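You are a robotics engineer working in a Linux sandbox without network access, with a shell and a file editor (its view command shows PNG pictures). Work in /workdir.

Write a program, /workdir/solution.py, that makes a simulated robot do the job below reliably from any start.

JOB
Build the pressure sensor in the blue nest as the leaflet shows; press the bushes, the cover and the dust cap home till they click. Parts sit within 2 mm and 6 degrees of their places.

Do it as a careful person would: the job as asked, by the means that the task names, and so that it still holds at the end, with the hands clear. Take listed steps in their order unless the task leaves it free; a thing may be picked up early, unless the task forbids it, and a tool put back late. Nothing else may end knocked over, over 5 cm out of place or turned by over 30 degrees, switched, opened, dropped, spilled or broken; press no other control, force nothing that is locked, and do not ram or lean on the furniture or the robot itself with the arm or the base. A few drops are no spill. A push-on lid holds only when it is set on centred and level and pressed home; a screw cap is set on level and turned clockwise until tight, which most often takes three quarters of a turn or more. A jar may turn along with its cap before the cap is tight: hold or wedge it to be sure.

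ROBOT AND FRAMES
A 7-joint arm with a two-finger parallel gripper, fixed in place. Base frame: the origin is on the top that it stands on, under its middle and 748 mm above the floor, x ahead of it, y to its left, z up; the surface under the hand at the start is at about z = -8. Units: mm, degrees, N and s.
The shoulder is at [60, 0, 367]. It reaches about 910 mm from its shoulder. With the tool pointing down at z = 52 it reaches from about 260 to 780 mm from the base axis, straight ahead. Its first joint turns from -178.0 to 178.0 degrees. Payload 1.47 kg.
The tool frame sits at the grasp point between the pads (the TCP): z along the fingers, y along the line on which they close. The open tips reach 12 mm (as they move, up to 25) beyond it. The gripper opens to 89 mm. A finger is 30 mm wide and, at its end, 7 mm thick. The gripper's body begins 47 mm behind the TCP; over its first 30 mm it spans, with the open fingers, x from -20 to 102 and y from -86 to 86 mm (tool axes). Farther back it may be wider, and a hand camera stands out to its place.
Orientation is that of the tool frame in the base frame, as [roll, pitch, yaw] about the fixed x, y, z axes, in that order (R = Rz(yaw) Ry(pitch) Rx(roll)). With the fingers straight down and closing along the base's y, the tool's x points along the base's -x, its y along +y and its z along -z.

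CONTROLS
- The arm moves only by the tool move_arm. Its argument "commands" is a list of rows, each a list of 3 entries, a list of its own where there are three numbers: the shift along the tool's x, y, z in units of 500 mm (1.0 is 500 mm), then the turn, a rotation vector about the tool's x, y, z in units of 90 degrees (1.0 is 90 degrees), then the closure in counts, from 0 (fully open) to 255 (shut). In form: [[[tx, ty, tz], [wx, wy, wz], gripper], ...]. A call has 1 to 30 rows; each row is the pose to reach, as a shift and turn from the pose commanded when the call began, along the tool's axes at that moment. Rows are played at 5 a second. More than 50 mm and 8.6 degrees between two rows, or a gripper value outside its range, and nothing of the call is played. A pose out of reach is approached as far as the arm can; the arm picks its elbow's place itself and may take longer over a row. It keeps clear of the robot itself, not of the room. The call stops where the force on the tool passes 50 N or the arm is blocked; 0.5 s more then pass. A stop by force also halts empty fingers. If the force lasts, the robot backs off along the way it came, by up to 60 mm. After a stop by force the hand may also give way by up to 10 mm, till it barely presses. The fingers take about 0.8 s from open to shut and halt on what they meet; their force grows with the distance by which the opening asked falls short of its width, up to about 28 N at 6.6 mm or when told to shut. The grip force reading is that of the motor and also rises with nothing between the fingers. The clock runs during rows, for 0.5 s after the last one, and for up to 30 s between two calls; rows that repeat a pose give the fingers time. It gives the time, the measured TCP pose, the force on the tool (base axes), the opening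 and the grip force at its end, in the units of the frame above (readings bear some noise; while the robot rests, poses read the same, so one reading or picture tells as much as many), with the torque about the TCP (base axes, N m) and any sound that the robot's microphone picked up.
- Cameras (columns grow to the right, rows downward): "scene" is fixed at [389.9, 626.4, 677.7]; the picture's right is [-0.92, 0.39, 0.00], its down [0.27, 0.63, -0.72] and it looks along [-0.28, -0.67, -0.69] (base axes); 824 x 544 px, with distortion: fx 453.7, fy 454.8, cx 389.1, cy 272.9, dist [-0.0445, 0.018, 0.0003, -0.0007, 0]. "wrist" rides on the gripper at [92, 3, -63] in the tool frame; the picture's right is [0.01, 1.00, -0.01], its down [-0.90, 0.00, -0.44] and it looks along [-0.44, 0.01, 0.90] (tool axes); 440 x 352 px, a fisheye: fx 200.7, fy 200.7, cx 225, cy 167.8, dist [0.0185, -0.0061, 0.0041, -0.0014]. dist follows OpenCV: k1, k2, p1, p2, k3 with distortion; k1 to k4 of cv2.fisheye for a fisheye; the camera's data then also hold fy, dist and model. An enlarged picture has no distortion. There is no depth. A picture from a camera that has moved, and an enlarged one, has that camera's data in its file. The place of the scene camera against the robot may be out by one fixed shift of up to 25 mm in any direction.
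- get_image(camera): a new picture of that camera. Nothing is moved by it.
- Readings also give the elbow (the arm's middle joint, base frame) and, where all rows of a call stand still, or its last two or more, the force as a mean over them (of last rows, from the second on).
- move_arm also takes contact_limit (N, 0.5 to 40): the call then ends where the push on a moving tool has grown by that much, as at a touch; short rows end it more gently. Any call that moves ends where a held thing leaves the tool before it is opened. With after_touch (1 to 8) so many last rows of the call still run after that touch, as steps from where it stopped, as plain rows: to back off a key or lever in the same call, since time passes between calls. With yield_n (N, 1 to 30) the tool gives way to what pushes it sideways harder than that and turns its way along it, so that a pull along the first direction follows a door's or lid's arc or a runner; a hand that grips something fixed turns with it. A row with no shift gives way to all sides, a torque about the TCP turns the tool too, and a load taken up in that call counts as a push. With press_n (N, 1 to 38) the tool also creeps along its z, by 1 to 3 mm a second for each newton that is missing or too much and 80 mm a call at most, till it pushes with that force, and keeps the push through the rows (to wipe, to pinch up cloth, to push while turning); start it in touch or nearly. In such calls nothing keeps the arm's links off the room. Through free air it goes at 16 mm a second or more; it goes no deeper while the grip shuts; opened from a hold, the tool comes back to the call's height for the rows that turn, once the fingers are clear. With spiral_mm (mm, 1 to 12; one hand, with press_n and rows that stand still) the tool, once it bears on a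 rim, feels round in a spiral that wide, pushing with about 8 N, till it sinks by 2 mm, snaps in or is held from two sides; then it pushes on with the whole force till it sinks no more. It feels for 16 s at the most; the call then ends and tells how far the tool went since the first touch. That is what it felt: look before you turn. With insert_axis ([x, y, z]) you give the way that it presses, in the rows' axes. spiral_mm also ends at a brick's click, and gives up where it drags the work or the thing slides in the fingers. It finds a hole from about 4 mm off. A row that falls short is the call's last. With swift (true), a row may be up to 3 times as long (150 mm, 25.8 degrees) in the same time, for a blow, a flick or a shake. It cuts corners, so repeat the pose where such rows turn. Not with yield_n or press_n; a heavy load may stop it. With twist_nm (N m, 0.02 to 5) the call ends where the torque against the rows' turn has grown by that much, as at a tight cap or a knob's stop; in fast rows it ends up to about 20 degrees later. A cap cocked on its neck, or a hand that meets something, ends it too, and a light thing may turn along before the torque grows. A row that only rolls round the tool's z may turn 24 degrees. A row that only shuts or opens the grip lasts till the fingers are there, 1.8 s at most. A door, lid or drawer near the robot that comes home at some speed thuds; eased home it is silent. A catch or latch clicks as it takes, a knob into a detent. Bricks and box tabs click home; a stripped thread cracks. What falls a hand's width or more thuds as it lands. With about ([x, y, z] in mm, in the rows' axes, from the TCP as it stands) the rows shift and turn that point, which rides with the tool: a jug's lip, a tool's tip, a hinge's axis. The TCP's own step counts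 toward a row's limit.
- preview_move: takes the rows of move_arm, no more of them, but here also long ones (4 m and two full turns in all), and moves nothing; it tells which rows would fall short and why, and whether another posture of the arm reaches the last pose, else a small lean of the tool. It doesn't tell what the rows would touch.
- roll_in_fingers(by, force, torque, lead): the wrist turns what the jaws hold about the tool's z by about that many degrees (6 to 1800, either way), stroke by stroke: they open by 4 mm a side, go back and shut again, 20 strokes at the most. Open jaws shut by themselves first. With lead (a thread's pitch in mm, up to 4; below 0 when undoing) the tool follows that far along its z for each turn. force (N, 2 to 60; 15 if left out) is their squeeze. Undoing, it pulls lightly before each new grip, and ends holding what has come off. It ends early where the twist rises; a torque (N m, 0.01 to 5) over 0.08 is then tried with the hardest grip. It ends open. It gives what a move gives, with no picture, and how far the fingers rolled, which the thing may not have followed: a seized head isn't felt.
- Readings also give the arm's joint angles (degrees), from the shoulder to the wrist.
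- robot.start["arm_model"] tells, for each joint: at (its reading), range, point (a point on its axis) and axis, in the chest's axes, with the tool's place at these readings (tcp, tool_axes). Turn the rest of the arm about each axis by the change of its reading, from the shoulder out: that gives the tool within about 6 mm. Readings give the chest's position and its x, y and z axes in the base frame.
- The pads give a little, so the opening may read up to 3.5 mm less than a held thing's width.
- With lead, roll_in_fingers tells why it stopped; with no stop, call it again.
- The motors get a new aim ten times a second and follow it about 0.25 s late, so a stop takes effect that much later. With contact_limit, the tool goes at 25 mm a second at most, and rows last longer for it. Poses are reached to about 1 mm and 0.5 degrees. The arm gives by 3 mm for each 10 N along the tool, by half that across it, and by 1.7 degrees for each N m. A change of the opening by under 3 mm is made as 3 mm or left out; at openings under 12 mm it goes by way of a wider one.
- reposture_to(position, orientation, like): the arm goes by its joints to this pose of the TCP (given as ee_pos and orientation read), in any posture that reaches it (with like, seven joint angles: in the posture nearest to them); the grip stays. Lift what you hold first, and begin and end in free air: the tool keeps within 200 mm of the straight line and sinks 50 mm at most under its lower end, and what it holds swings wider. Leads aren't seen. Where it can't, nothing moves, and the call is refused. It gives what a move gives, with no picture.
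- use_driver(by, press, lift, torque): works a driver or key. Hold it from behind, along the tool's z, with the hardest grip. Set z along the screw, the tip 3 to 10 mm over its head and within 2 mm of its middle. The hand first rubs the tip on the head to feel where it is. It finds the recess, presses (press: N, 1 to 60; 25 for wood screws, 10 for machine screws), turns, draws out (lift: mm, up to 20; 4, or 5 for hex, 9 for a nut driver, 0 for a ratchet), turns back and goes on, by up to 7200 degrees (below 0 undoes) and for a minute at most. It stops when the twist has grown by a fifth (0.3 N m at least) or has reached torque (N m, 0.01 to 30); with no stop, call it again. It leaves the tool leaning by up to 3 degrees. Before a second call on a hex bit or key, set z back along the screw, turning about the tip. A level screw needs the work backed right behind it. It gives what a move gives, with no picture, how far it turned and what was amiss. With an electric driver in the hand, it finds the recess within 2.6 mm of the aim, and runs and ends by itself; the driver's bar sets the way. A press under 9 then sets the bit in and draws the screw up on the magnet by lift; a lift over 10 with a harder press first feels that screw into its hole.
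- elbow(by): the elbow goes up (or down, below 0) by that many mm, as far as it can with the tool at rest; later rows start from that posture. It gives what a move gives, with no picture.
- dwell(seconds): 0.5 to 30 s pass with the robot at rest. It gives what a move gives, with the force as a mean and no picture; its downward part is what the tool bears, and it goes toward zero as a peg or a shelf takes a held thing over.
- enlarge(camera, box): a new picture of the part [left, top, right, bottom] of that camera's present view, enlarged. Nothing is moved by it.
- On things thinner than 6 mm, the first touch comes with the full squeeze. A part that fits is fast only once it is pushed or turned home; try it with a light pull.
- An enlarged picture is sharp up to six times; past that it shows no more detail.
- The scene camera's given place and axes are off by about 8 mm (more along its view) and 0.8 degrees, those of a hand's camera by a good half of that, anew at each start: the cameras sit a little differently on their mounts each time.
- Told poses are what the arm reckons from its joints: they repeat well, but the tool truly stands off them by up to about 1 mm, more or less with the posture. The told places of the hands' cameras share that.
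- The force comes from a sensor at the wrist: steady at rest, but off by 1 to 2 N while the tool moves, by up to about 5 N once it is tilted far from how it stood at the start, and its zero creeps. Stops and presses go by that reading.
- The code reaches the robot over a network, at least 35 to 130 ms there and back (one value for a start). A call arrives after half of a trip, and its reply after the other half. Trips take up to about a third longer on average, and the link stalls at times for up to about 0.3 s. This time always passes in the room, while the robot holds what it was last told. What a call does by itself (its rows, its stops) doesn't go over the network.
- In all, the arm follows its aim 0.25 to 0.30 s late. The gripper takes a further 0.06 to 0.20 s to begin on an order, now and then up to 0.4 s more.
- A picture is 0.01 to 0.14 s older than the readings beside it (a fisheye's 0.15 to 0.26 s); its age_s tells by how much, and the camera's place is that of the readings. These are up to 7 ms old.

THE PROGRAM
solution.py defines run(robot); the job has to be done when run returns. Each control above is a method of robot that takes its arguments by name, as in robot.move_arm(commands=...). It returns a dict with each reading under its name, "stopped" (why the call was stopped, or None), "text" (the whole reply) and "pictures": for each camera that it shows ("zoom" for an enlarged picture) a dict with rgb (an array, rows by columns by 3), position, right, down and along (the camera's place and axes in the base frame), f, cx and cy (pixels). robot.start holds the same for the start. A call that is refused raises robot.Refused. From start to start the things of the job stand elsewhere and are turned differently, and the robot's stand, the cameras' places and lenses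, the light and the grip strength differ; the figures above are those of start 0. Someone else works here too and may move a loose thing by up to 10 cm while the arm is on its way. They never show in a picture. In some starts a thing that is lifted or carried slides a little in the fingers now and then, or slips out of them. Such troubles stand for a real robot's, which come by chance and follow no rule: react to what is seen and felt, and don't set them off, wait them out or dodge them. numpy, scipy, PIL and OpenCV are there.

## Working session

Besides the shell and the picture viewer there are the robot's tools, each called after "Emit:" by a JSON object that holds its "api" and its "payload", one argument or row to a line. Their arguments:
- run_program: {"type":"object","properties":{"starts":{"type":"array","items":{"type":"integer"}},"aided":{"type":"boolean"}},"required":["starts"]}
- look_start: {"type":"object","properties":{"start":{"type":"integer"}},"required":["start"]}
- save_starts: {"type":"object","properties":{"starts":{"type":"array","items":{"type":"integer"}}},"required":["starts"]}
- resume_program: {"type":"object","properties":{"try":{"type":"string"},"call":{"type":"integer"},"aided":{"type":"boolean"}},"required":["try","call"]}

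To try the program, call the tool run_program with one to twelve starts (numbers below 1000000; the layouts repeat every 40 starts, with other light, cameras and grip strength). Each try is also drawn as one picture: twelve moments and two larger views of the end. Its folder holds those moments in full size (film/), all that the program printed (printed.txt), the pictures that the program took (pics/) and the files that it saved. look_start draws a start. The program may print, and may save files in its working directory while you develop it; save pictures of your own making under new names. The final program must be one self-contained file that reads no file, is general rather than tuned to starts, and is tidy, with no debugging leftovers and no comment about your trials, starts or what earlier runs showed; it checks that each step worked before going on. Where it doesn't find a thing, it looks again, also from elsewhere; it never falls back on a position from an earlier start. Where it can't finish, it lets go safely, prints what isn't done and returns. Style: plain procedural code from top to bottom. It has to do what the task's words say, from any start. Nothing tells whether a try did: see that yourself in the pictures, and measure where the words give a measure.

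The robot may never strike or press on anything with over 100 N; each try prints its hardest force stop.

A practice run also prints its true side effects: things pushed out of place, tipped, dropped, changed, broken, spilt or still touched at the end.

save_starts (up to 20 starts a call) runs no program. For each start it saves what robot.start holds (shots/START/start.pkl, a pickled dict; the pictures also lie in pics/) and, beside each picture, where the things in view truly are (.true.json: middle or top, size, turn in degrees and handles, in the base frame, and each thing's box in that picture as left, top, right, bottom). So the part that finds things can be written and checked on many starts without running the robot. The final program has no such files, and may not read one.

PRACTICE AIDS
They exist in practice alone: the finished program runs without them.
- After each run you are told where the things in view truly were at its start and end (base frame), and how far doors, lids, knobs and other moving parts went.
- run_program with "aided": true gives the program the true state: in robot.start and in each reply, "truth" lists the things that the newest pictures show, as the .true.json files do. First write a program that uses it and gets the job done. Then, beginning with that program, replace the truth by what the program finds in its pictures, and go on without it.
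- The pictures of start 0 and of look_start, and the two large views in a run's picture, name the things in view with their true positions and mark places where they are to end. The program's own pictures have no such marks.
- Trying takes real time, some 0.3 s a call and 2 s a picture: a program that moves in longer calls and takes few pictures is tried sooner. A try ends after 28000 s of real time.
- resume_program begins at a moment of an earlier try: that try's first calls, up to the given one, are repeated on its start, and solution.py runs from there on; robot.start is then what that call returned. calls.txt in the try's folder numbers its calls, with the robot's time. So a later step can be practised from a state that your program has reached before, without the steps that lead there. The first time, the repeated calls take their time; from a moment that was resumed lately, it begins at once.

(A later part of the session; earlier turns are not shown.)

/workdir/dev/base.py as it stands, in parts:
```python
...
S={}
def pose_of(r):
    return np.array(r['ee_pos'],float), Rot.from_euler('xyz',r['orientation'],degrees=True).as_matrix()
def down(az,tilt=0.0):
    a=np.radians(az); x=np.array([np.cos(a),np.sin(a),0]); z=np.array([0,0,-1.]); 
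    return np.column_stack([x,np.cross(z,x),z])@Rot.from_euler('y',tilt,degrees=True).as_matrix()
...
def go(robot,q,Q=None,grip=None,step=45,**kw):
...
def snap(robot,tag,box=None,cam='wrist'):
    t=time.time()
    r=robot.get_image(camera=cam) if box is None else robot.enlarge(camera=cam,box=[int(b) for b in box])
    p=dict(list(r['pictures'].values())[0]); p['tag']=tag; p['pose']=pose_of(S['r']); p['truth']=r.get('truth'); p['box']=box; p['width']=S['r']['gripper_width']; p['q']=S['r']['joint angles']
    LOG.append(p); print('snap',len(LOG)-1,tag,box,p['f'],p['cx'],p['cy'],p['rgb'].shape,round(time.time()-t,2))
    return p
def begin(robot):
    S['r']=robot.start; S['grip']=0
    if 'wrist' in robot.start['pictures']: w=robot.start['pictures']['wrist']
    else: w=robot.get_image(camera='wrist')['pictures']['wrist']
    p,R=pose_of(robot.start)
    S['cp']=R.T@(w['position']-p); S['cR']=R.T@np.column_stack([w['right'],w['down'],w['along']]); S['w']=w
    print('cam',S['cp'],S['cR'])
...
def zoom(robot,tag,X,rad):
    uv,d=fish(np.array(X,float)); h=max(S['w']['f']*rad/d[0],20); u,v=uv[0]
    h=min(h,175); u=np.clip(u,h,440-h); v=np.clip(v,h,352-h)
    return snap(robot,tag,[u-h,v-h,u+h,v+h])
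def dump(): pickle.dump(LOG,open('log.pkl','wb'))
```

```bash
cd /workdir; head -40 runs/005_start0/printed.txt | cut -c1-250; ls runs/005_start0; cat > dev/show.py <<'E'
import pickle,sys,cv2,numpy as np
L=pickle.load(open(sys.argv[1]+'/log.pkl','rb'))
idx=eval(sys.argv[2]); n=int(sys.argv[3]); sz=int(sys.argv[4]) if len(sys.argv)>4 else 440
ims=[]
for i in idx:
    p=L[i]; im=p['rgb']; k=sz/max(im.shape[:2]); im=cv2.resize(im,None,fx=k,fy=k,interpolation=cv2.INTER_CUBIC)
    o=np.zeros((sz,sz,3),np.uint8); o[:im.shape[0],:im.shape[1]]=im[:sz,:sz]
    cv2.putText(o,f"{i} {p['tag']}",(3,15),0,0.5,(255,0,255),1); ims.append(o)
while len(ims)%n: ims.append(ims[0]*0)
cv2.imwrite('/workdir/view/s.png',np.vstack([np.hstack(ims[i:i+n]) for i in range(0,len(ims),n)])[...,::-1])
E
python3 dev/show.py runs/005_start0 'range(2,22)' 4
```

```text
cam [ 90.9   2.7 -62.3] [[ 0.0106 -0.8967 -0.4425]
 [ 0.9999  0.006   0.0119]
 [-0.0081 -0.4426  0.8967]]
snap 0 fish None 200.7 225.0 167.8 (352, 440, 3) 0.63
go [300. 300. 330.] err [-0.2 -0.8  0.1] [ 0.05 -0.09 -0.2 ] None [0.0, 0.0, -0.1] 88.8 [58.1, -16.7, -6.3, 133.5, -2.0, 63.0, -66.8] [] 1.28
t: 2.2
ee_pos: [299.8, 299.2, 330.1]
orientation: [179.9, 0.0, 119.8]
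ft_force: [0.0, 0.0, -0.1]
torque: [0.0, -0.01, -0.01]
gripper_width: 88.8
gripper_force: 0.1
joint angles: [58.1, -16.7, -6.3, 133.5, -2.0, 63.0, -66.8]
elbow: [47.1, -31.9, 663.2]
joints allow a turn about the tool's z of: [250.0, -110.0]
chest position: [0.1, 0.1, 367.0]
chest axes: [[1.0, 0.0, 0.0], [0.0, 1.0, 0.0], [0.0, 0.0, 1.0]]
go [350. 200. 250.] err [ 0.6  0.3 -0.5] [-0.   0.4  0.2] None [0.1, 0.1, 0.1] 88.8 [46.7, -16.5, -12.1, 147.1, -4.2, 49.4, -52.3] [] 0.75
snap 1 fish None 200.7 225.0 167.8 (352, 440, 3) 0.72
go [244.  135.3 110. ] err [ 0.5   0.27 -0.4 ] [ 0.07 -0.27 -0.3 ] None [-0.2, -0.1, 0.3] 88.8 [41.2, -13.4, -7.1, 177.4, -6.3, 15.7, -19.4] [] 0.94
snap 2 nest top [np.float64(67.17538009174183), np.float64(0.0), np.float64(370.09807126101646), np.float64(302.92269116927463)] 129.9 278.5 278.5 (440, 440, 3) 1.09
go [300.  232.3  70. ] err [-0.4   0.68 -0.1 ] [-0.31  0.06  0.5 ] None [0.1, -0.1, 0.2] 88.8 [47.6, 13.6, -2.7, 155.8, 2.4, 10.8, -17.8] [] 0.84
snap 3 nest obl [np.float64(68.53969507261598), np.float64(49.79694086483852), np.float64(370.74275420777747), np.float64(352.0)] 102.6 219.8 219.8 (440, 440, 3) 0.8
go [290. 215. 120.] err [ 0.1 -0.7  0. ] [ 0.3  -0.29 -0.1 ] None [0.1, 0.3, 0.1] 88.8 [47.0, -1.2, -4.1, 161.1, -0.2, 19.8, -16.8] [] 0.69
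go [ 71.  202.3 115. ] err [32.6   1.77  1.2 ] [-0.12  0.19 -0.2 ] None [0.2, 0.3, 0.3] 88.8 [70.1, -20.9, 13.5, 180.9, 14.4, 20.2, 9.4] [] 1.09
snap 4 open housing top [np.float64(102.6802415350423), np.float64(9.818218544484324), np.float64(273.0949668753985), np.float64(180.2329438848405)] 348.1 327.2 415.8 (440, 440, 3) 0.7
go [127.  299.3  75. ] err [-23.3  -95.02  41.3 ] [-0.07  0.27 -0.2 ] None [0.2, 0.2, 0.2] 88.8 [70.1, -20.9, 13.4, 180.8, 14.5, 20.2, 9.2] [] 0.52
snap 5 open housing obl [np.float64(103.01953848356916), np.float64(10.111550536868876), np.float64(273.3079142877517), np.float64(180.39992634105147)] 352.6 326.3 415.5 (440, 440, 3) 0.92
go [117. 282. 125.] err [ 0.5  0.4 -0.3] [-0.32 -0.16 -0.1 ] None [0.0, -0.2, -0.1] 88.8 [62.4, -6.8, 17.6, 165.6, 5.0, 21.3, 15.3] [] 0.62
go [ 16.  302.3 127. ] err [-1.   -0.63  0.6 ] [ 0.17 -0.1  -0.  ] None [0.3, 0.1, 0.5] 88.8 [70.3, -5.2, 29.8, 162.7, 6.6, 21.8, 33.9] [] 0.71
snap 6 stem cover top [np.float64(157.02459826994954), np.float64(9.657763075812653), np.float64(284.4537643020417), np.float64(137.08692910790478)] 492.1 235.7 515.9 (440, 440, 3) 0.57
go [ 72.  399.3  87. ] err [-0.6   0.38  0.7 ] [ 0.22 -0.01  0.  ] None [0.1, 0.1, 0.4] 88.8 [69.4, 18.0, 16.7, 143.2, -15.0, 19.8, 39.4] [] 1.19
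snap 7 stem cover obl [np.float64(156.4800687677085), np.float64(151.9115282781551), np.float64(283.87014436093347), np.float64(279.30160387138005)] 603.0 240.2 52.2 (440, 440, 3) 0.71
go [ 62. 382. 137.] err [ 0.5  0.  -0.5] [ 0.01  0.22 -0.  ] None [0.0, -0.3, 0.1] 88.8 [65.8, 6.2, 23.1, 147.2, -5.0, 27.1, 33.2] [] 1.03
go [331.  278.3 110. ] err [1.3  0.37 0.3 ] [-0.05 -0.09  0.1 ] None [-0.2, 0.1, 0.1] 88.8 [38.4, 11.7, 6.7, 145.8, -3.8, 22.7, -11.5] [] 1.65
snap 8 circuit board top [np.float64(181.67071099638832), np.float64(38.0713948664341), np.float64(256.072682756628), np.float64(112.4733666266738)] 922.5 255.7 703.0 (440, 440, 3) 0.66
go [387.  375.3  70. ] err [-1.3  -0.02  0.1 ] [-0.1  -0.17  0.1 ] None [0.2, -0.1, 0.2] 88.8 [44.6, 31.8, 4.2, 121.8, -5.4, 26.6, -7.1] [] 1.15
snap 9 circuit board obl [np.float64(182.89461091058266), np.float64(177.88115104708083), np.float64(257.44525063327046), np.float64(252.4317907697686)] 1083.5 252.2 -49.6 (440, 440, 3) 0.6
go [377. 358. 120.] err [0.6 0.6 0.5] [0.32 0.16 0.1 ] None [0.1, 0.0, 0.0] 88.8 [42.4, 22.0, 5.8, 126.7, -3.7, 31.3, -9.2] [] 0.93
go [391.  -26.7 112. ] err [-0.4  -0.93  1.7 ] [0.1  0.17 0.1 ] None [-0.1, -0.2, -0.1] 88.8 [6.5, 3.1, -10.9, 157.2, 1.8, 20.0, -66.3] [] 1.73
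calls.txt
film
film.png
log.pkl
pics
printed.txt
solution.py
```

View /workdir/view/s.png

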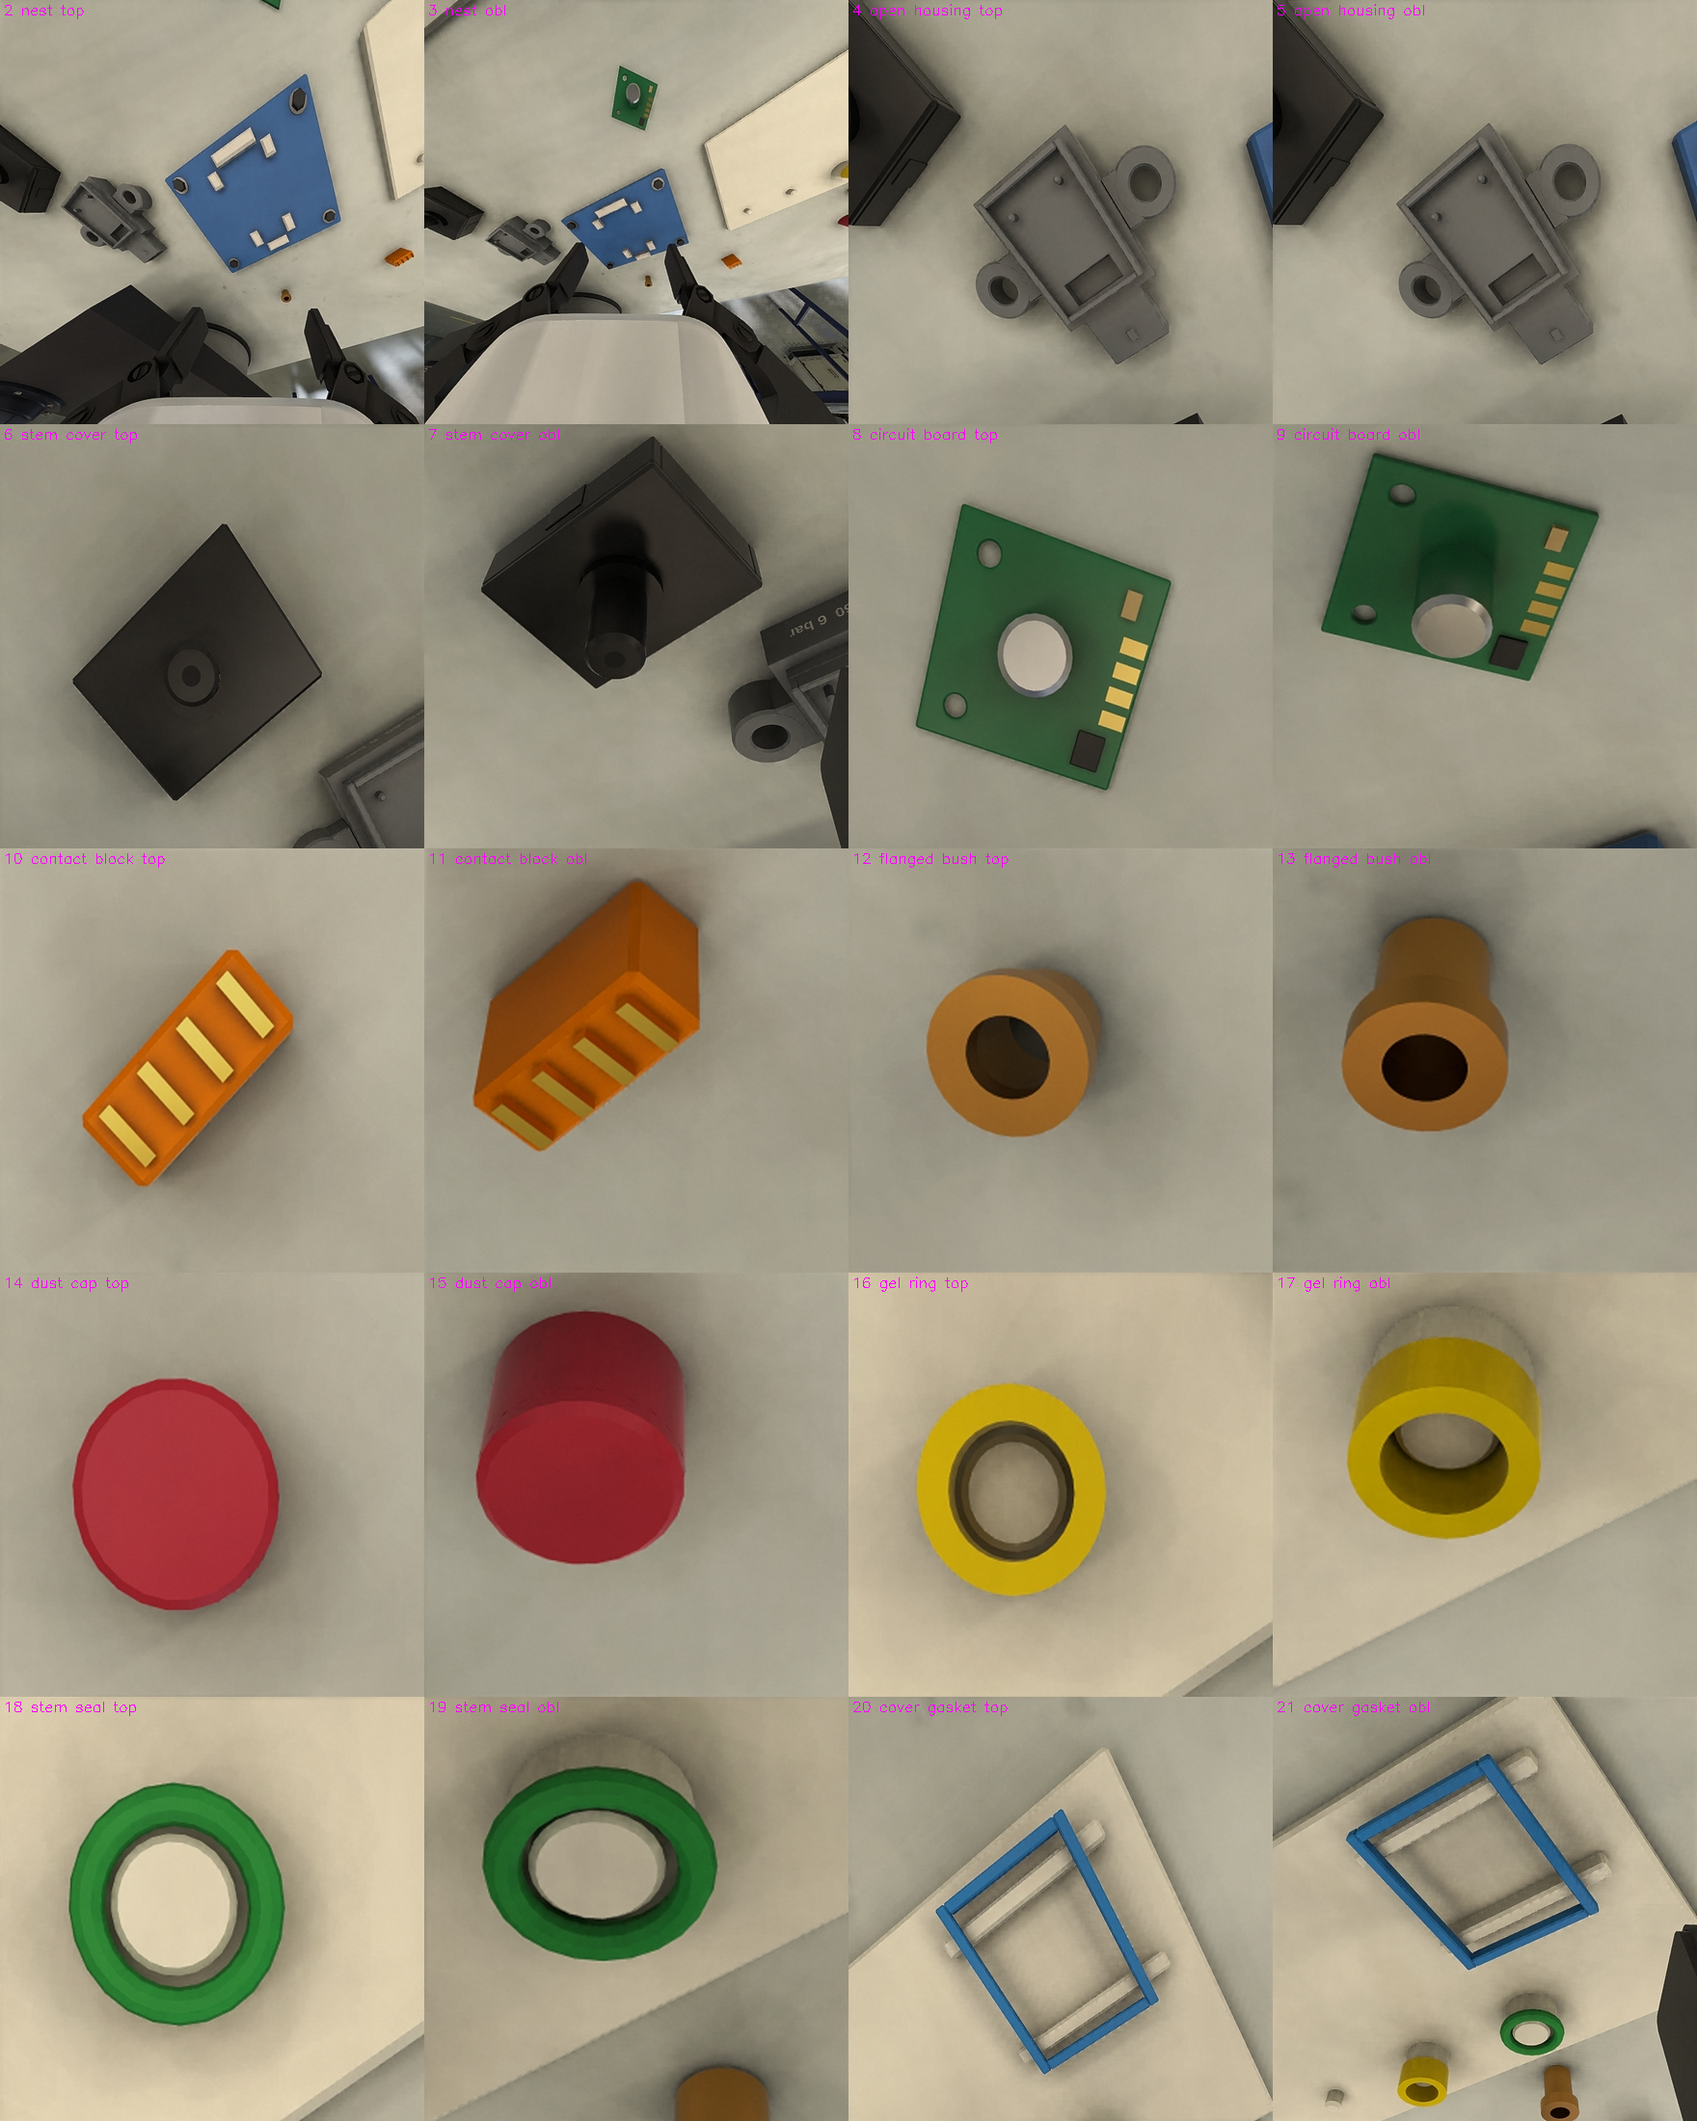

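```bash
cd /workdir; python3 - <<'E'
import pickle, json, numpy as np, collections
ALL={}
for s in range(40):
    T={}
    for c in ['scene','wrist']:
        for t in json.load(open(f'/workdir/shots/{s}/pics/000_{c}.true.json'))['things']:
            T[(t['name'],tuple(t['centre']))]=t
    ALL[s]=list(T.values())
    line=f'{s:2d} s={[t["size"][0]/114 for t in T.values() if t["name"]=="open housing"][0]:.2f} '
    P=[t for t in T.values() if t['name'] not in('leaflet','kitting board')]
    for t in P:
        c=t['centre']; r=np.hypot(c[0]-60,c[1]); az=np.degrees(np.arctan2(c[1],c[0]-60))
        if r<230 or r>700: line+=f"{t['name'].split()[-1]}(r{r:.0f} @{c[0]:.0f},{c[1]:.0f} rel{(t['yaw']-az+90)%180-90:.0f}) "
    for i,a in enumerate(P):
        for b in P[:i]:
            d=np.hypot(*(np.array(a['centre'])-b['centre'])[:2])-max(a['size'][:2])/2-max(b['size'][:2])/2
            if d<24: line+=f" [{a['name'].split()[-1]}-{b['name'].split()[-1]} {d:.0f}]"
    print(line)
pickle.dump(ALL,open('dev/truth40.pkl','wb'))
E
sed -n 40,70p runs/005_start0/printed.txt | grep go | cut -c1-200
```

```text
 0 s=1.00 bush(r210 @257,72 rel4)  [cover-housing 23]
 1 s=0.99 gasket(r716 @707,-306 rel-11) 
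 2 s=0.96 housing(r229 @253,123 rel-71) board(r765 @755,319 rel-38) 
 3 s=0.99 bush(r756 @792,189 rel-41) 
 4 s=0.96 
 5 s=0.92 cover(r210 @251,87 rel-77) bush(r760 @769,-275 rel87) 
 6 s=0.98 housing(r167 @182,114 rel-29) gasket(r739 @712,348 rel-41) bush(r742 @768,221 rel-66) 
 7 s=0.94 cap(r831 @768,436 rel-25) 
 8 s=0.99 block(r789 @809,-249 rel-19) gasket(r749 @697,-394 rel-36) cover(r222 @249,116 rel14) 
 9 s=0.86 
10 s=0.96 
11 s=0.97 cover(r777 @715,418 rel13) 
12 s=0.91 bush(r209 @172,177 rel32) cap(r776 @769,315 rel64) 
13 s=0.88 block(r759 @737,344 rel78)  [cap-bush 20]
14 s=0.88 gasket(r712 @696,320 rel-19) bush(r772 @794,239 rel58) cap(r736 @689,383 rel79)  [cap-gasket 24]
15 s=0.87 cover(r163 @217,42 rel-7) 
16 s=0.96 cap(r718 @728,263 rel-18)  [ring-board 17]
17 s=0.89 block(r785 @836,118 rel23) bush(r721 @744,227 rel-36) 
18 s=0.88 board(r744 @715,353 rel84) 
19 s=0.94 housing(r203 @235,102 rel-50) 
20 s=0.95 housing(r770 @166,763 rel4) ring(r228 @168,201 rel51) seal(r200 @188,154 rel63) 
21 s=0.99 gasket(r747 @721,-349 rel-15) seal(r709 @651,-391 rel-18) cover(r166 @225,22 rel79) 
22 s=0.93  [cap-gasket 7]
23 s=0.89 cover(r709 @657,-383 rel-6) cap(r188 @210,-113 rel36) 
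24 s=0.99 
25 s=0.89 board(r199 @228,-106 rel-58) cap(r152 @144,127 rel85)  [gasket-block 23]
26 s=0.97 gasket(r228 @273,82 rel82) seal(r188 @203,122 rel43) bush(r224 @144,208 rel50) 
27 s=0.97 
28 s=0.95 cover(r199 @245,74 rel-17) 
29 s=0.92 bush(r133 @165,-81 rel-68) 
30 s=0.92 gasket(r719 @709,310 rel7) 
31 s=0.99 bush(r737 @765,214 rel38)  [cover-housing 23]
32 s=0.93 gasket(r790 @794,291 rel-10) seal(r734 @761,216 rel-18) cap(r704 @718,250 rel50)  [cap-ring 14]
33 s=0.95 housing(r209 @202,154 rel21) 
34 s=0.90 cover(r147 @206,-13 rel-46) cap(r767 @230,-748 rel32) 
35 s=0.97 board(r807 @670,528 rel-64) 
36 s=0.97 gasket(r744 @768,229 rel-9) seal(r705 @748,154 rel3) cap(r804 @853,132 rel-87) 
37 s=0.89 housing(r777 @137,773 rel-70) cover(r782 @246,760 rel-4) 
38 s=0.90 
39 s=0.93 gasket(r717 @390,-636 rel-63)  [bush-block 17]
go [391.  -26.7 112. ] err [-0.4  -0.93  1.7 ] [0.1  0.17 0.1 ] None [-0.1, -0.2, -0.1] 88.8 [6.5, 3.1, -10.9, 157.2, 1.8, 20.0, -66.3] [] 1.73
go [447.   70.3  72. ] err [ 0.1  -0.92 -0.9 ] [-0.24 -0.21 -0.4 ] None [-0.1, 0.2, 0.0] 88.8 [17.8, 19.7, -6.3, 144.4, 6.7, 15.9, -54.2] [] 1.14
go [437.  53. 122.] err [-0.3 -0.4  0.7] [ 0.04 -0.14  0.2 ] None [-0.2, -0.1, 0.4] 88.8 [17.5, 8.1, -9.1, 147.8, 3.2, 24.2, -54.6] [] 0.61
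go [211.   -7.7 111. ] err [53.3  15.77  2.9 ] [0.  0.  0.2] None [0.0, 0.0, -0.1] 88.8 [16.9, -21.7, -25.8, 181.2, -27.2, 20.7, -41.8] [] 1.8
go [267.   89.3  71. ] err [ 0.5  -0.52  0.1 ] [-0.09  0.05 -0.  ] None [-0.1, -0.3, -0.2] 88.8 [38.5, 2.0, -11.7, 176.2, 10.2, 1.9, -43.5] [] 0.89
go [257.  72. 121.] err [ 0.6  0.  -0.2] [ 0.09 -0.05  0.1 ] None [-0.2, -0.1, 0.2] 88.8 [36.2, -23.6, -27.1, 180.1, -27.3, 23.3, -23.7] [] 0.75
go [581.  -20.7 111. ] err [-0.8  -1.13 -1.2 ] [-0.07  0.27 -0.4 ] None [0.4, -0.2, 0.3] 88.8 [27.4, 33.9, -30.8, 115.3, 27.5, 38.2, -80.9] [] 1.64
go [637.   76.3  71. ] err [-0.4  -0.92  0.4 ] [-0.14 -0.04 -0.1 ] None [-0.1, 0.1, -0.1] 88.8 [31.0, 47.2, -26.6, 98.8, 29.7, 41.2, -71.1] [] 1.07
go [627.  59. 121.] err [0.2 0.8 0.2] [-0.14 -0.04  0.  ] None [-0.1, 0.2, 0.1] 88.8 [32.0, 39.6, -29.4, 102.9, 26.3, 44.5, -70.8] [] 0.98
go [530.   97.3 122. ] err [-1.3  -0.13  0.  ] [ 0.21 -0.24  0.2 ] None [-0.1, -0.2, -0.4] 88.8 [44.5, 25.7, -32.3, 125.9, 24.6, 34.1, -66.1] [] 0.98
go [586.  194.3  82. ] err [ 1.2  -0.22  0.  ] [0.01 0.22 0.1 ] None [0.1, 0.8, 0.4] 88.8 [44.4, 42.8, -26.4, 104.5, 28.4, 39.6, -58.4] [] 0.7
go [576. 177. 132.] err [-0.9 -0.3  0.1] [0.14 0.04 0.2 ] None [-0.4, 0.4, 0.0] 88.8 [46.3, 34.0, -29.7, 109.9, 24.4, 42.4, -57.6] [] 0.59
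go [584.  101.3 120. ] err [0.1  0.57 0.  ] [ 0.19  0.12 -0.2 ] None [0.0, 0.0, -0.1] 88.8 [40.0, 34.4, -30.7, 112.4, 26.8, 40.4, -67.0] [] 0.57
go [640.  198.3  80. ] err [ 0.4  -0.82 -0.5 ] [-0.67  0.04 -0.3 ] None [0.2, -0.6, 0.0] 88.8 [39.5, 50.9, -25.5, 89.6, 26.7, 46.0, -56.3] [] 0.72
go [630. 181. 130.] err [-0.5 -0.1  0.2] [ 0.26 -0.15  0.1 ] None [0.3, 0.2, -0.2] 88.8 [41.1, 42.6, -28.4, 95.6, 25.8, 48.2, -58.5] [] 0.59
go [606.  181.3 120. ] err [-0.5  -0.33 -0.5 ] [ 0.26 -0.15  0.1 ] None [0.0, -0.6, -0.3] 88.8 [43.0, 40.0, -28.1, 102.0, 25.9, 44.3, -58.4] [] 0.56
go [662.  278.3  80. ] err [ 1.   -0.22  0.  ] [-0.35  0.2   0.1 ] None [-0.1, -0.5, 0.2] 88.8 [40.1, 59.9, -23.4, 71.1, 24.9, 54.2, -47.6] [] 0.68
go [652. 261. 130.] err [-1.2  0.1 -1. ] [ 0.22 -0.01  0.1 ] None [0.0, -0.6, -0.5] 88.8 [42.6, 51.2, -26.5, 79.4, 25.4, 55.1, -50.1] [] 0.57
```

View /workdir/runs/005_start0/film.png

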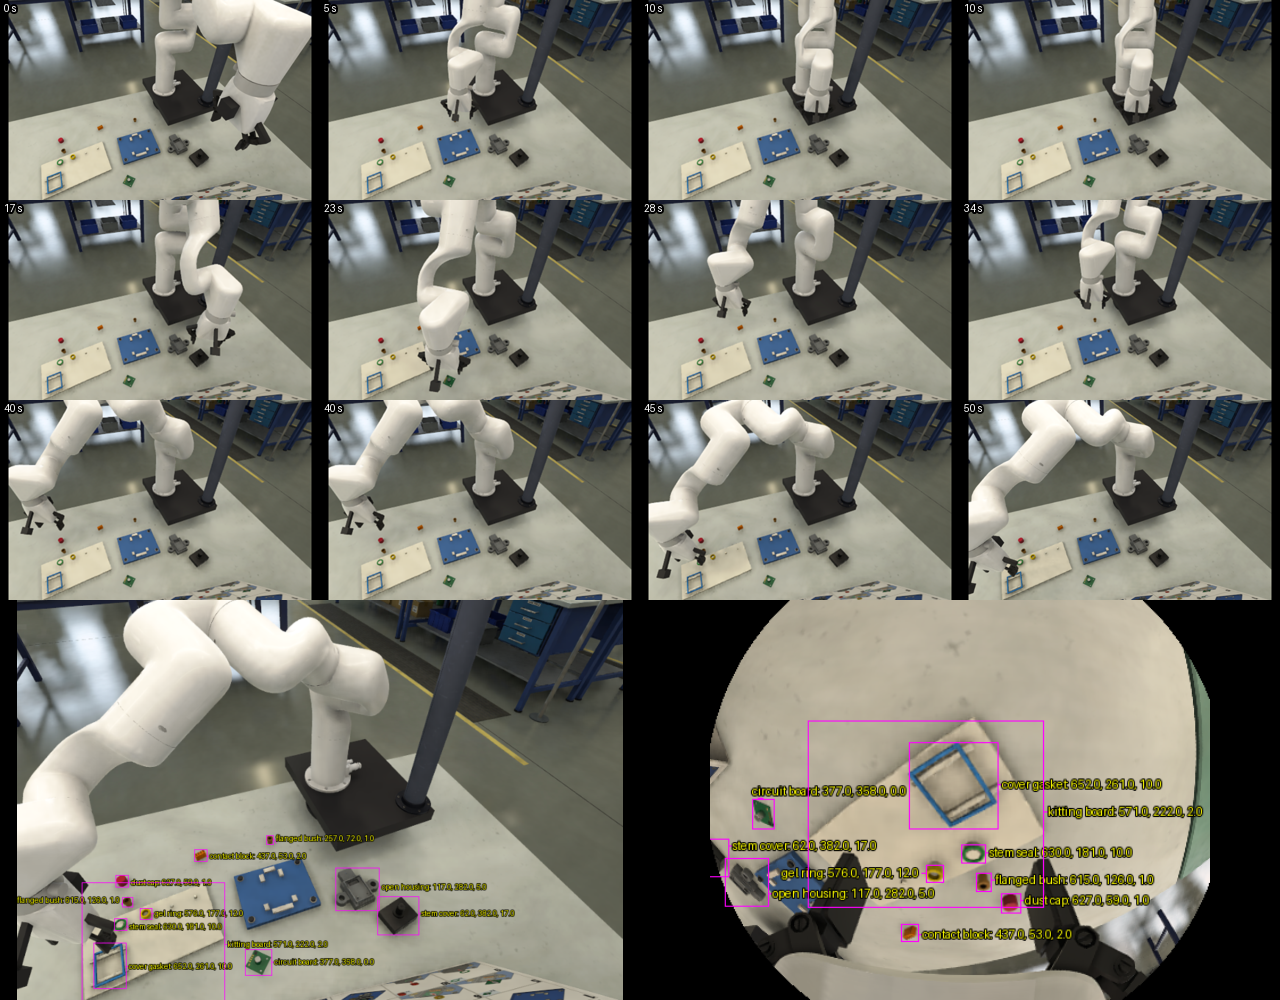

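```bash
cd /workdir; cat dev/base.py > solution.py; cat >> solution.py <<'E'
def view(robot,tag,c,az,tilt,dist,rad,off=0):
    Q=down(az,tilt)
    d=Q@S['cR']@np.array([0,np.sin(np.radians(off)),np.cos(np.radians(off))])
    q=np.array(c,float)-d*dist-Q@S['cp']
    p,R=pose_of(S['r'])
    if np.hypot(q[0]-60,q[1])<225: print('skip',tag,az); return
    if min(p[2],q[2])<85 and Rot.from_matrix(R.T@Q).magnitude()>0.5:
        if p[2]<85: go(robot,[p[0],p[1],90],None)
        go(robot,[q[0],q[1],max(q[2],90)],Q)
    go(robot,q,Q)
    robot.dwell(seconds=0.5)
    return zoom(robot,tag,c,rad)
def run(robot):
    begin(robot)
    T={t['name']:t for t in robot.start['truth']}
    try:
        go(robot,[300,300,330],down(120))
        go(robot,[450,50,150],down(0))
        p,R=pose_of(S['r'])
        for d in [[0,0,0],[0,0,0],[.3,0,0],[.3,0,0],[.3,0,0],[.3,0,0],[-.3,0,0],[-.3,0,0],[-.3,0,0],[-.3,0,0],[0,.3,0],[0,.3,0],[0,.3,0],[0,.3,0],[0,-.3,0],[0,-.3,0],[0,-.3,0],[0,-.3,0],[0,0,10],[0,0,10],[0,0,10],[0,0,10],[0,0,-10],[0,0,-10],[0,0,-10],[0,0,-10]]:
            r=S['r']=robot.move_arm(commands=[[list(np.array(d)/500),[0,0,0],0]])
            r2=robot.dwell(seconds=0.5)
            print(d,(np.array(r['ee_pos'])-p).round(1),r['orientation'],(np.array(r2['ee_pos'])-p).round(1),r2['orientation'],r['joint angles'])
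        print(robot.preview_move(commands=[[[0.9,0,0],[0,0,0],0]])['text'])
        print(robot.preview_move(commands=[[[-0.5,0,0],[0,0,0],0],[[-0.5,0,0.2],[0,0,0],0]]))
        print(robot.preview_move(commands=[[[0.1,0,0],[0,0,0],0]])['text'])
        go(robot,[470,0,90],down(180-20))
        for g in [0,40,80,120,160,190,220,240,255]:
            r=S['r']=robot.move_arm(commands=[[[0,0,0],[0,0,0],g]])
            r=S['r']=robot.dwell(seconds=0.5)
            print(g,r['gripper_width'],r['gripper_force'],r['t'])
            snap(robot,'fing%d'%g)
            zoom(robot,'fing%d'%g,pose_of(r)[0],70 if g<100 else 45)
            if g in (0,120):
                for sg in (1,-1): zoom(robot,'fing%d'%g,pose_of(r)[0]+pose_of(r)[1]@[0,sg*r['gripper_width']/2,0],32)
        go(robot,[400,150,150],down(40))
        c=[305,215,0]
        for az in (-100,-30,40,110,180): view(robot,'nest',c,az,0,230,105)
        for az,t in ((130,20),(130,-20),(40,-20),(40,20),(-50,20),(-50,-20)): view(robot,'nest',c,az,t,230,105)
        for name,rad,dist in [('open housing',62,170),('stem cover',46,160),('circuit board',29,150),('contact block',19,130),('flanged bush',15,130),('dust cap',17,130),('gel ring',18,130),('stem seal',20,130),('cover gasket',50,150)]:
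            c=np.array(T[name]['centre'],float)
            if name=='flanged bush': c=np.array([615,126,1.])
            a0=np.degrees(np.arctan2(c[1],c[0]-60))
            go(robot,c+[0,0,100],down(a0-140))
            for az,off in ((-140,12),(-70,-20),(-70,12),(0,12),(70,12),(150,-20)):
                view(robot,name,c,a0+az,0,dist,rad,off)
            go(robot,c+[0,0,100],down(a0+140))
    finally: dump()
E
```

```text
(no output)
```

Emit:
{"api": "run_program", "payload": {
  "starts": [0],
  "aided": true
}}

```text
start 0: the program ran to its end; ended at 365 s after 371 calls; force stops 0; side effects: none; picture: runs/006_start0/film.png
truly, at the start (base frame, mm): open housing middle [117.0, 282.0, 5.0], turned 3.0 degrees; contact block middle [437.0, 53.0, 2.0], turned 15.0 degrees; circuit board middle [377.0, 358.0, 0.0], turned 43.0 degrees; gel ring middle [576.0, 177.0, 12.0], turned 4.0 degrees; cover gasket middle [652.0, 261.0, 10.0], turned 3.0 degrees; stem seal middle [630.0, 181.0, 10.0], turned -179.0 degrees; stem cover middle [62.0, 382.0, 17.0], turned -80.0 degrees; flanged bush middle [615.0, 126.0, 1.0], turned -106.0 degrees; flanged bush middle [257.0, 72.0, 1.0], turned -156.0 degrees; dust cap middle [627.0, 59.0, 1.0], turned -141.0 degrees; leaflet middle [191.0, 583.0, 125.0], turned -11.0 degrees
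truly, at the end (base frame, mm): open housing middle [117.0, 282.0, 5.0], turned 3.0 degrees; contact block middle [437.0, 53.0, 2.0], turned 15.0 degrees; circuit board middle [377.0, 358.0, 0.0], turned 43.0 degrees; gel ring middle [576.0, 177.0, 12.0], turned 4.0 degrees; cover gasket middle [652.0, 261.0, 10.0], turned 3.0 degrees; stem seal middle [630.0, 181.0, 10.0], turned -179.0 degrees; stem cover middle [62.0, 382.0, 17.0], turned -80.0 degrees; flanged bush middle [615.0, 126.0, 1.0], turned -106.0 degrees; flanged bush middle [257.0, 72.0, 1.0], turned -156.0 degrees; dust cap middle [627.0, 59.0, 1.0], turned -141.0 degrees; kitting board middle [571.0, 222.0, 2.0], turned 4.0 degrees
0.0, 0.2] 88.8 [-20.7, 91.4, 90.2, 77.0, -91.4, 90.1, -175.1] [] 0.47
snap 82 cover gasket [np.float64(171.54211692350145), np.float64(135.54580103468194), np.float64(276.2349426324783), np.float64(240.23862674365878)] 787.2 226.4 134.9 (440, 440, 3) 0.55
go [656.7 262.8  90. ] err [ -8.12 -12.37  20.3 ] [-2.200e-01 -1.000e-02 -8.239e+01] None [-0.6, 0.1, 0.2] 88.8 [-20.7, 91.4, 90.2, 77.0, -91.4, 90.1, -175.1] [] 0.49
go [656.7 262.8  65.5] err [ -8.12 -12.37  44.84] [-2.200e-01 -1.000e-02 -8.239e+01] None [-0.8, 0.0, 0.2] 88.8 [-20.7, 91.4, 90.2, 77.0, -91.4, 90.1, -175.1] [] 0.54
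snap 83 cover gasket [np.float64(171.468484421168), np.float64(135.6097442679437), np.float64(276.1436406954892), np.float64(240.28490054226484)] 787.2 226.4 134.9 (440, 440, 3) 0.55
go [652. 266.  90.] err [ -3.25 -15.64  20.3 ] [  -0.22   -0.17 -152.39] None [-0.8, 0.0, 0.3] 88.8 [-20.7, 91.4, 90.2, 77.0, -91.4, 90.1, -175.1] [] 0.53
go [652.  266.   65.5] err [ -3.25 -15.74  44.84] [  -0.22   -0.17 -152.39] None [-0.8, 0.0, 0.2] 88.8 [-20.7, 91.4, 90.2, 77.0, -91.4, 90.1, -175.1] [] 0.51
snap 84 cover gasket [np.float64(171.61826255576273), np.float64(135.6270595767433), np.float64(276.28835443868047), np.float64(240.2971514596611)] 787.2 226.4 134.9 (440, 440, 3) 0.56
go [647.2 262.7  90. ] err [-0.05 -0.18  0.2 ] [0.2  0.01 0.31] None [-0.7, 0.3, 0.1] 88.8 [-19.1, 94.2, 90.5, 75.8, -94.1, 89.4, -37.4] [] 2.25
go [647.2 262.7  65.5] err [ 0.45 -0.18  0.24] [ 0.21 -0.09 -0.29] None [-0.8, 0.2, 0.1] 88.8 [-18.9, 97.1, 90.2, 75.2, -96.9, 88.2, -37.1] [] 0.47
snap 85 cover gasket [np.float64(157.4481394050257), np.float64(142.79803314994427), np.float64(291.1048046325593), np.float64(276.4546983774779)] 573.0 223.4 80.5 (440, 440, 3) 0.93
go [647.7 262.5  90. ] err [-0.4  0.5 -0.5] None None [-0.6, 0.2, 0.1] 88.8 [-19.1, 94.8, 91.0, 76.0, -94.8, 89.6, -36.7] [] 0.46
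go [725.7 248.9  96.8] err [ 0.35 -0.19  0.2 ] [-0.09  0.11  0.01] None [-0.4, 0.1, 0.2] 88.8 [-1.9, 92.3, 90.2, 41.5, -91.7, 88.6, -134.3] [] 1.52
go [725.7 248.9  96.8] err [0.25 0.01 0.3 ] [-0.09  0.11  0.01] None [-0.7, 0.2, 0.3] 88.8 [-2.0, 92.3, 90.3, 41.5, -91.7, 88.6, -134.2] [] 0.46
snap 86 cover gasket [np.float64(158.44409952998933), np.float64(30.691890322457994), np.float64(291.8738778045522), np.float64(164.12166859702089)] 530.1 221.6 449.9 (440, 440, 3) 0.63
go [652. 261. 110.] err [-0.5 -0.5 -0.8] [-0.11 -0.38  0.11] None [-0.5, 0.2, -0.3] 88.8 [-18.9, 92.9, 91.9, 75.4, -93.7, 91.0, -107.5] [] 0.61
```

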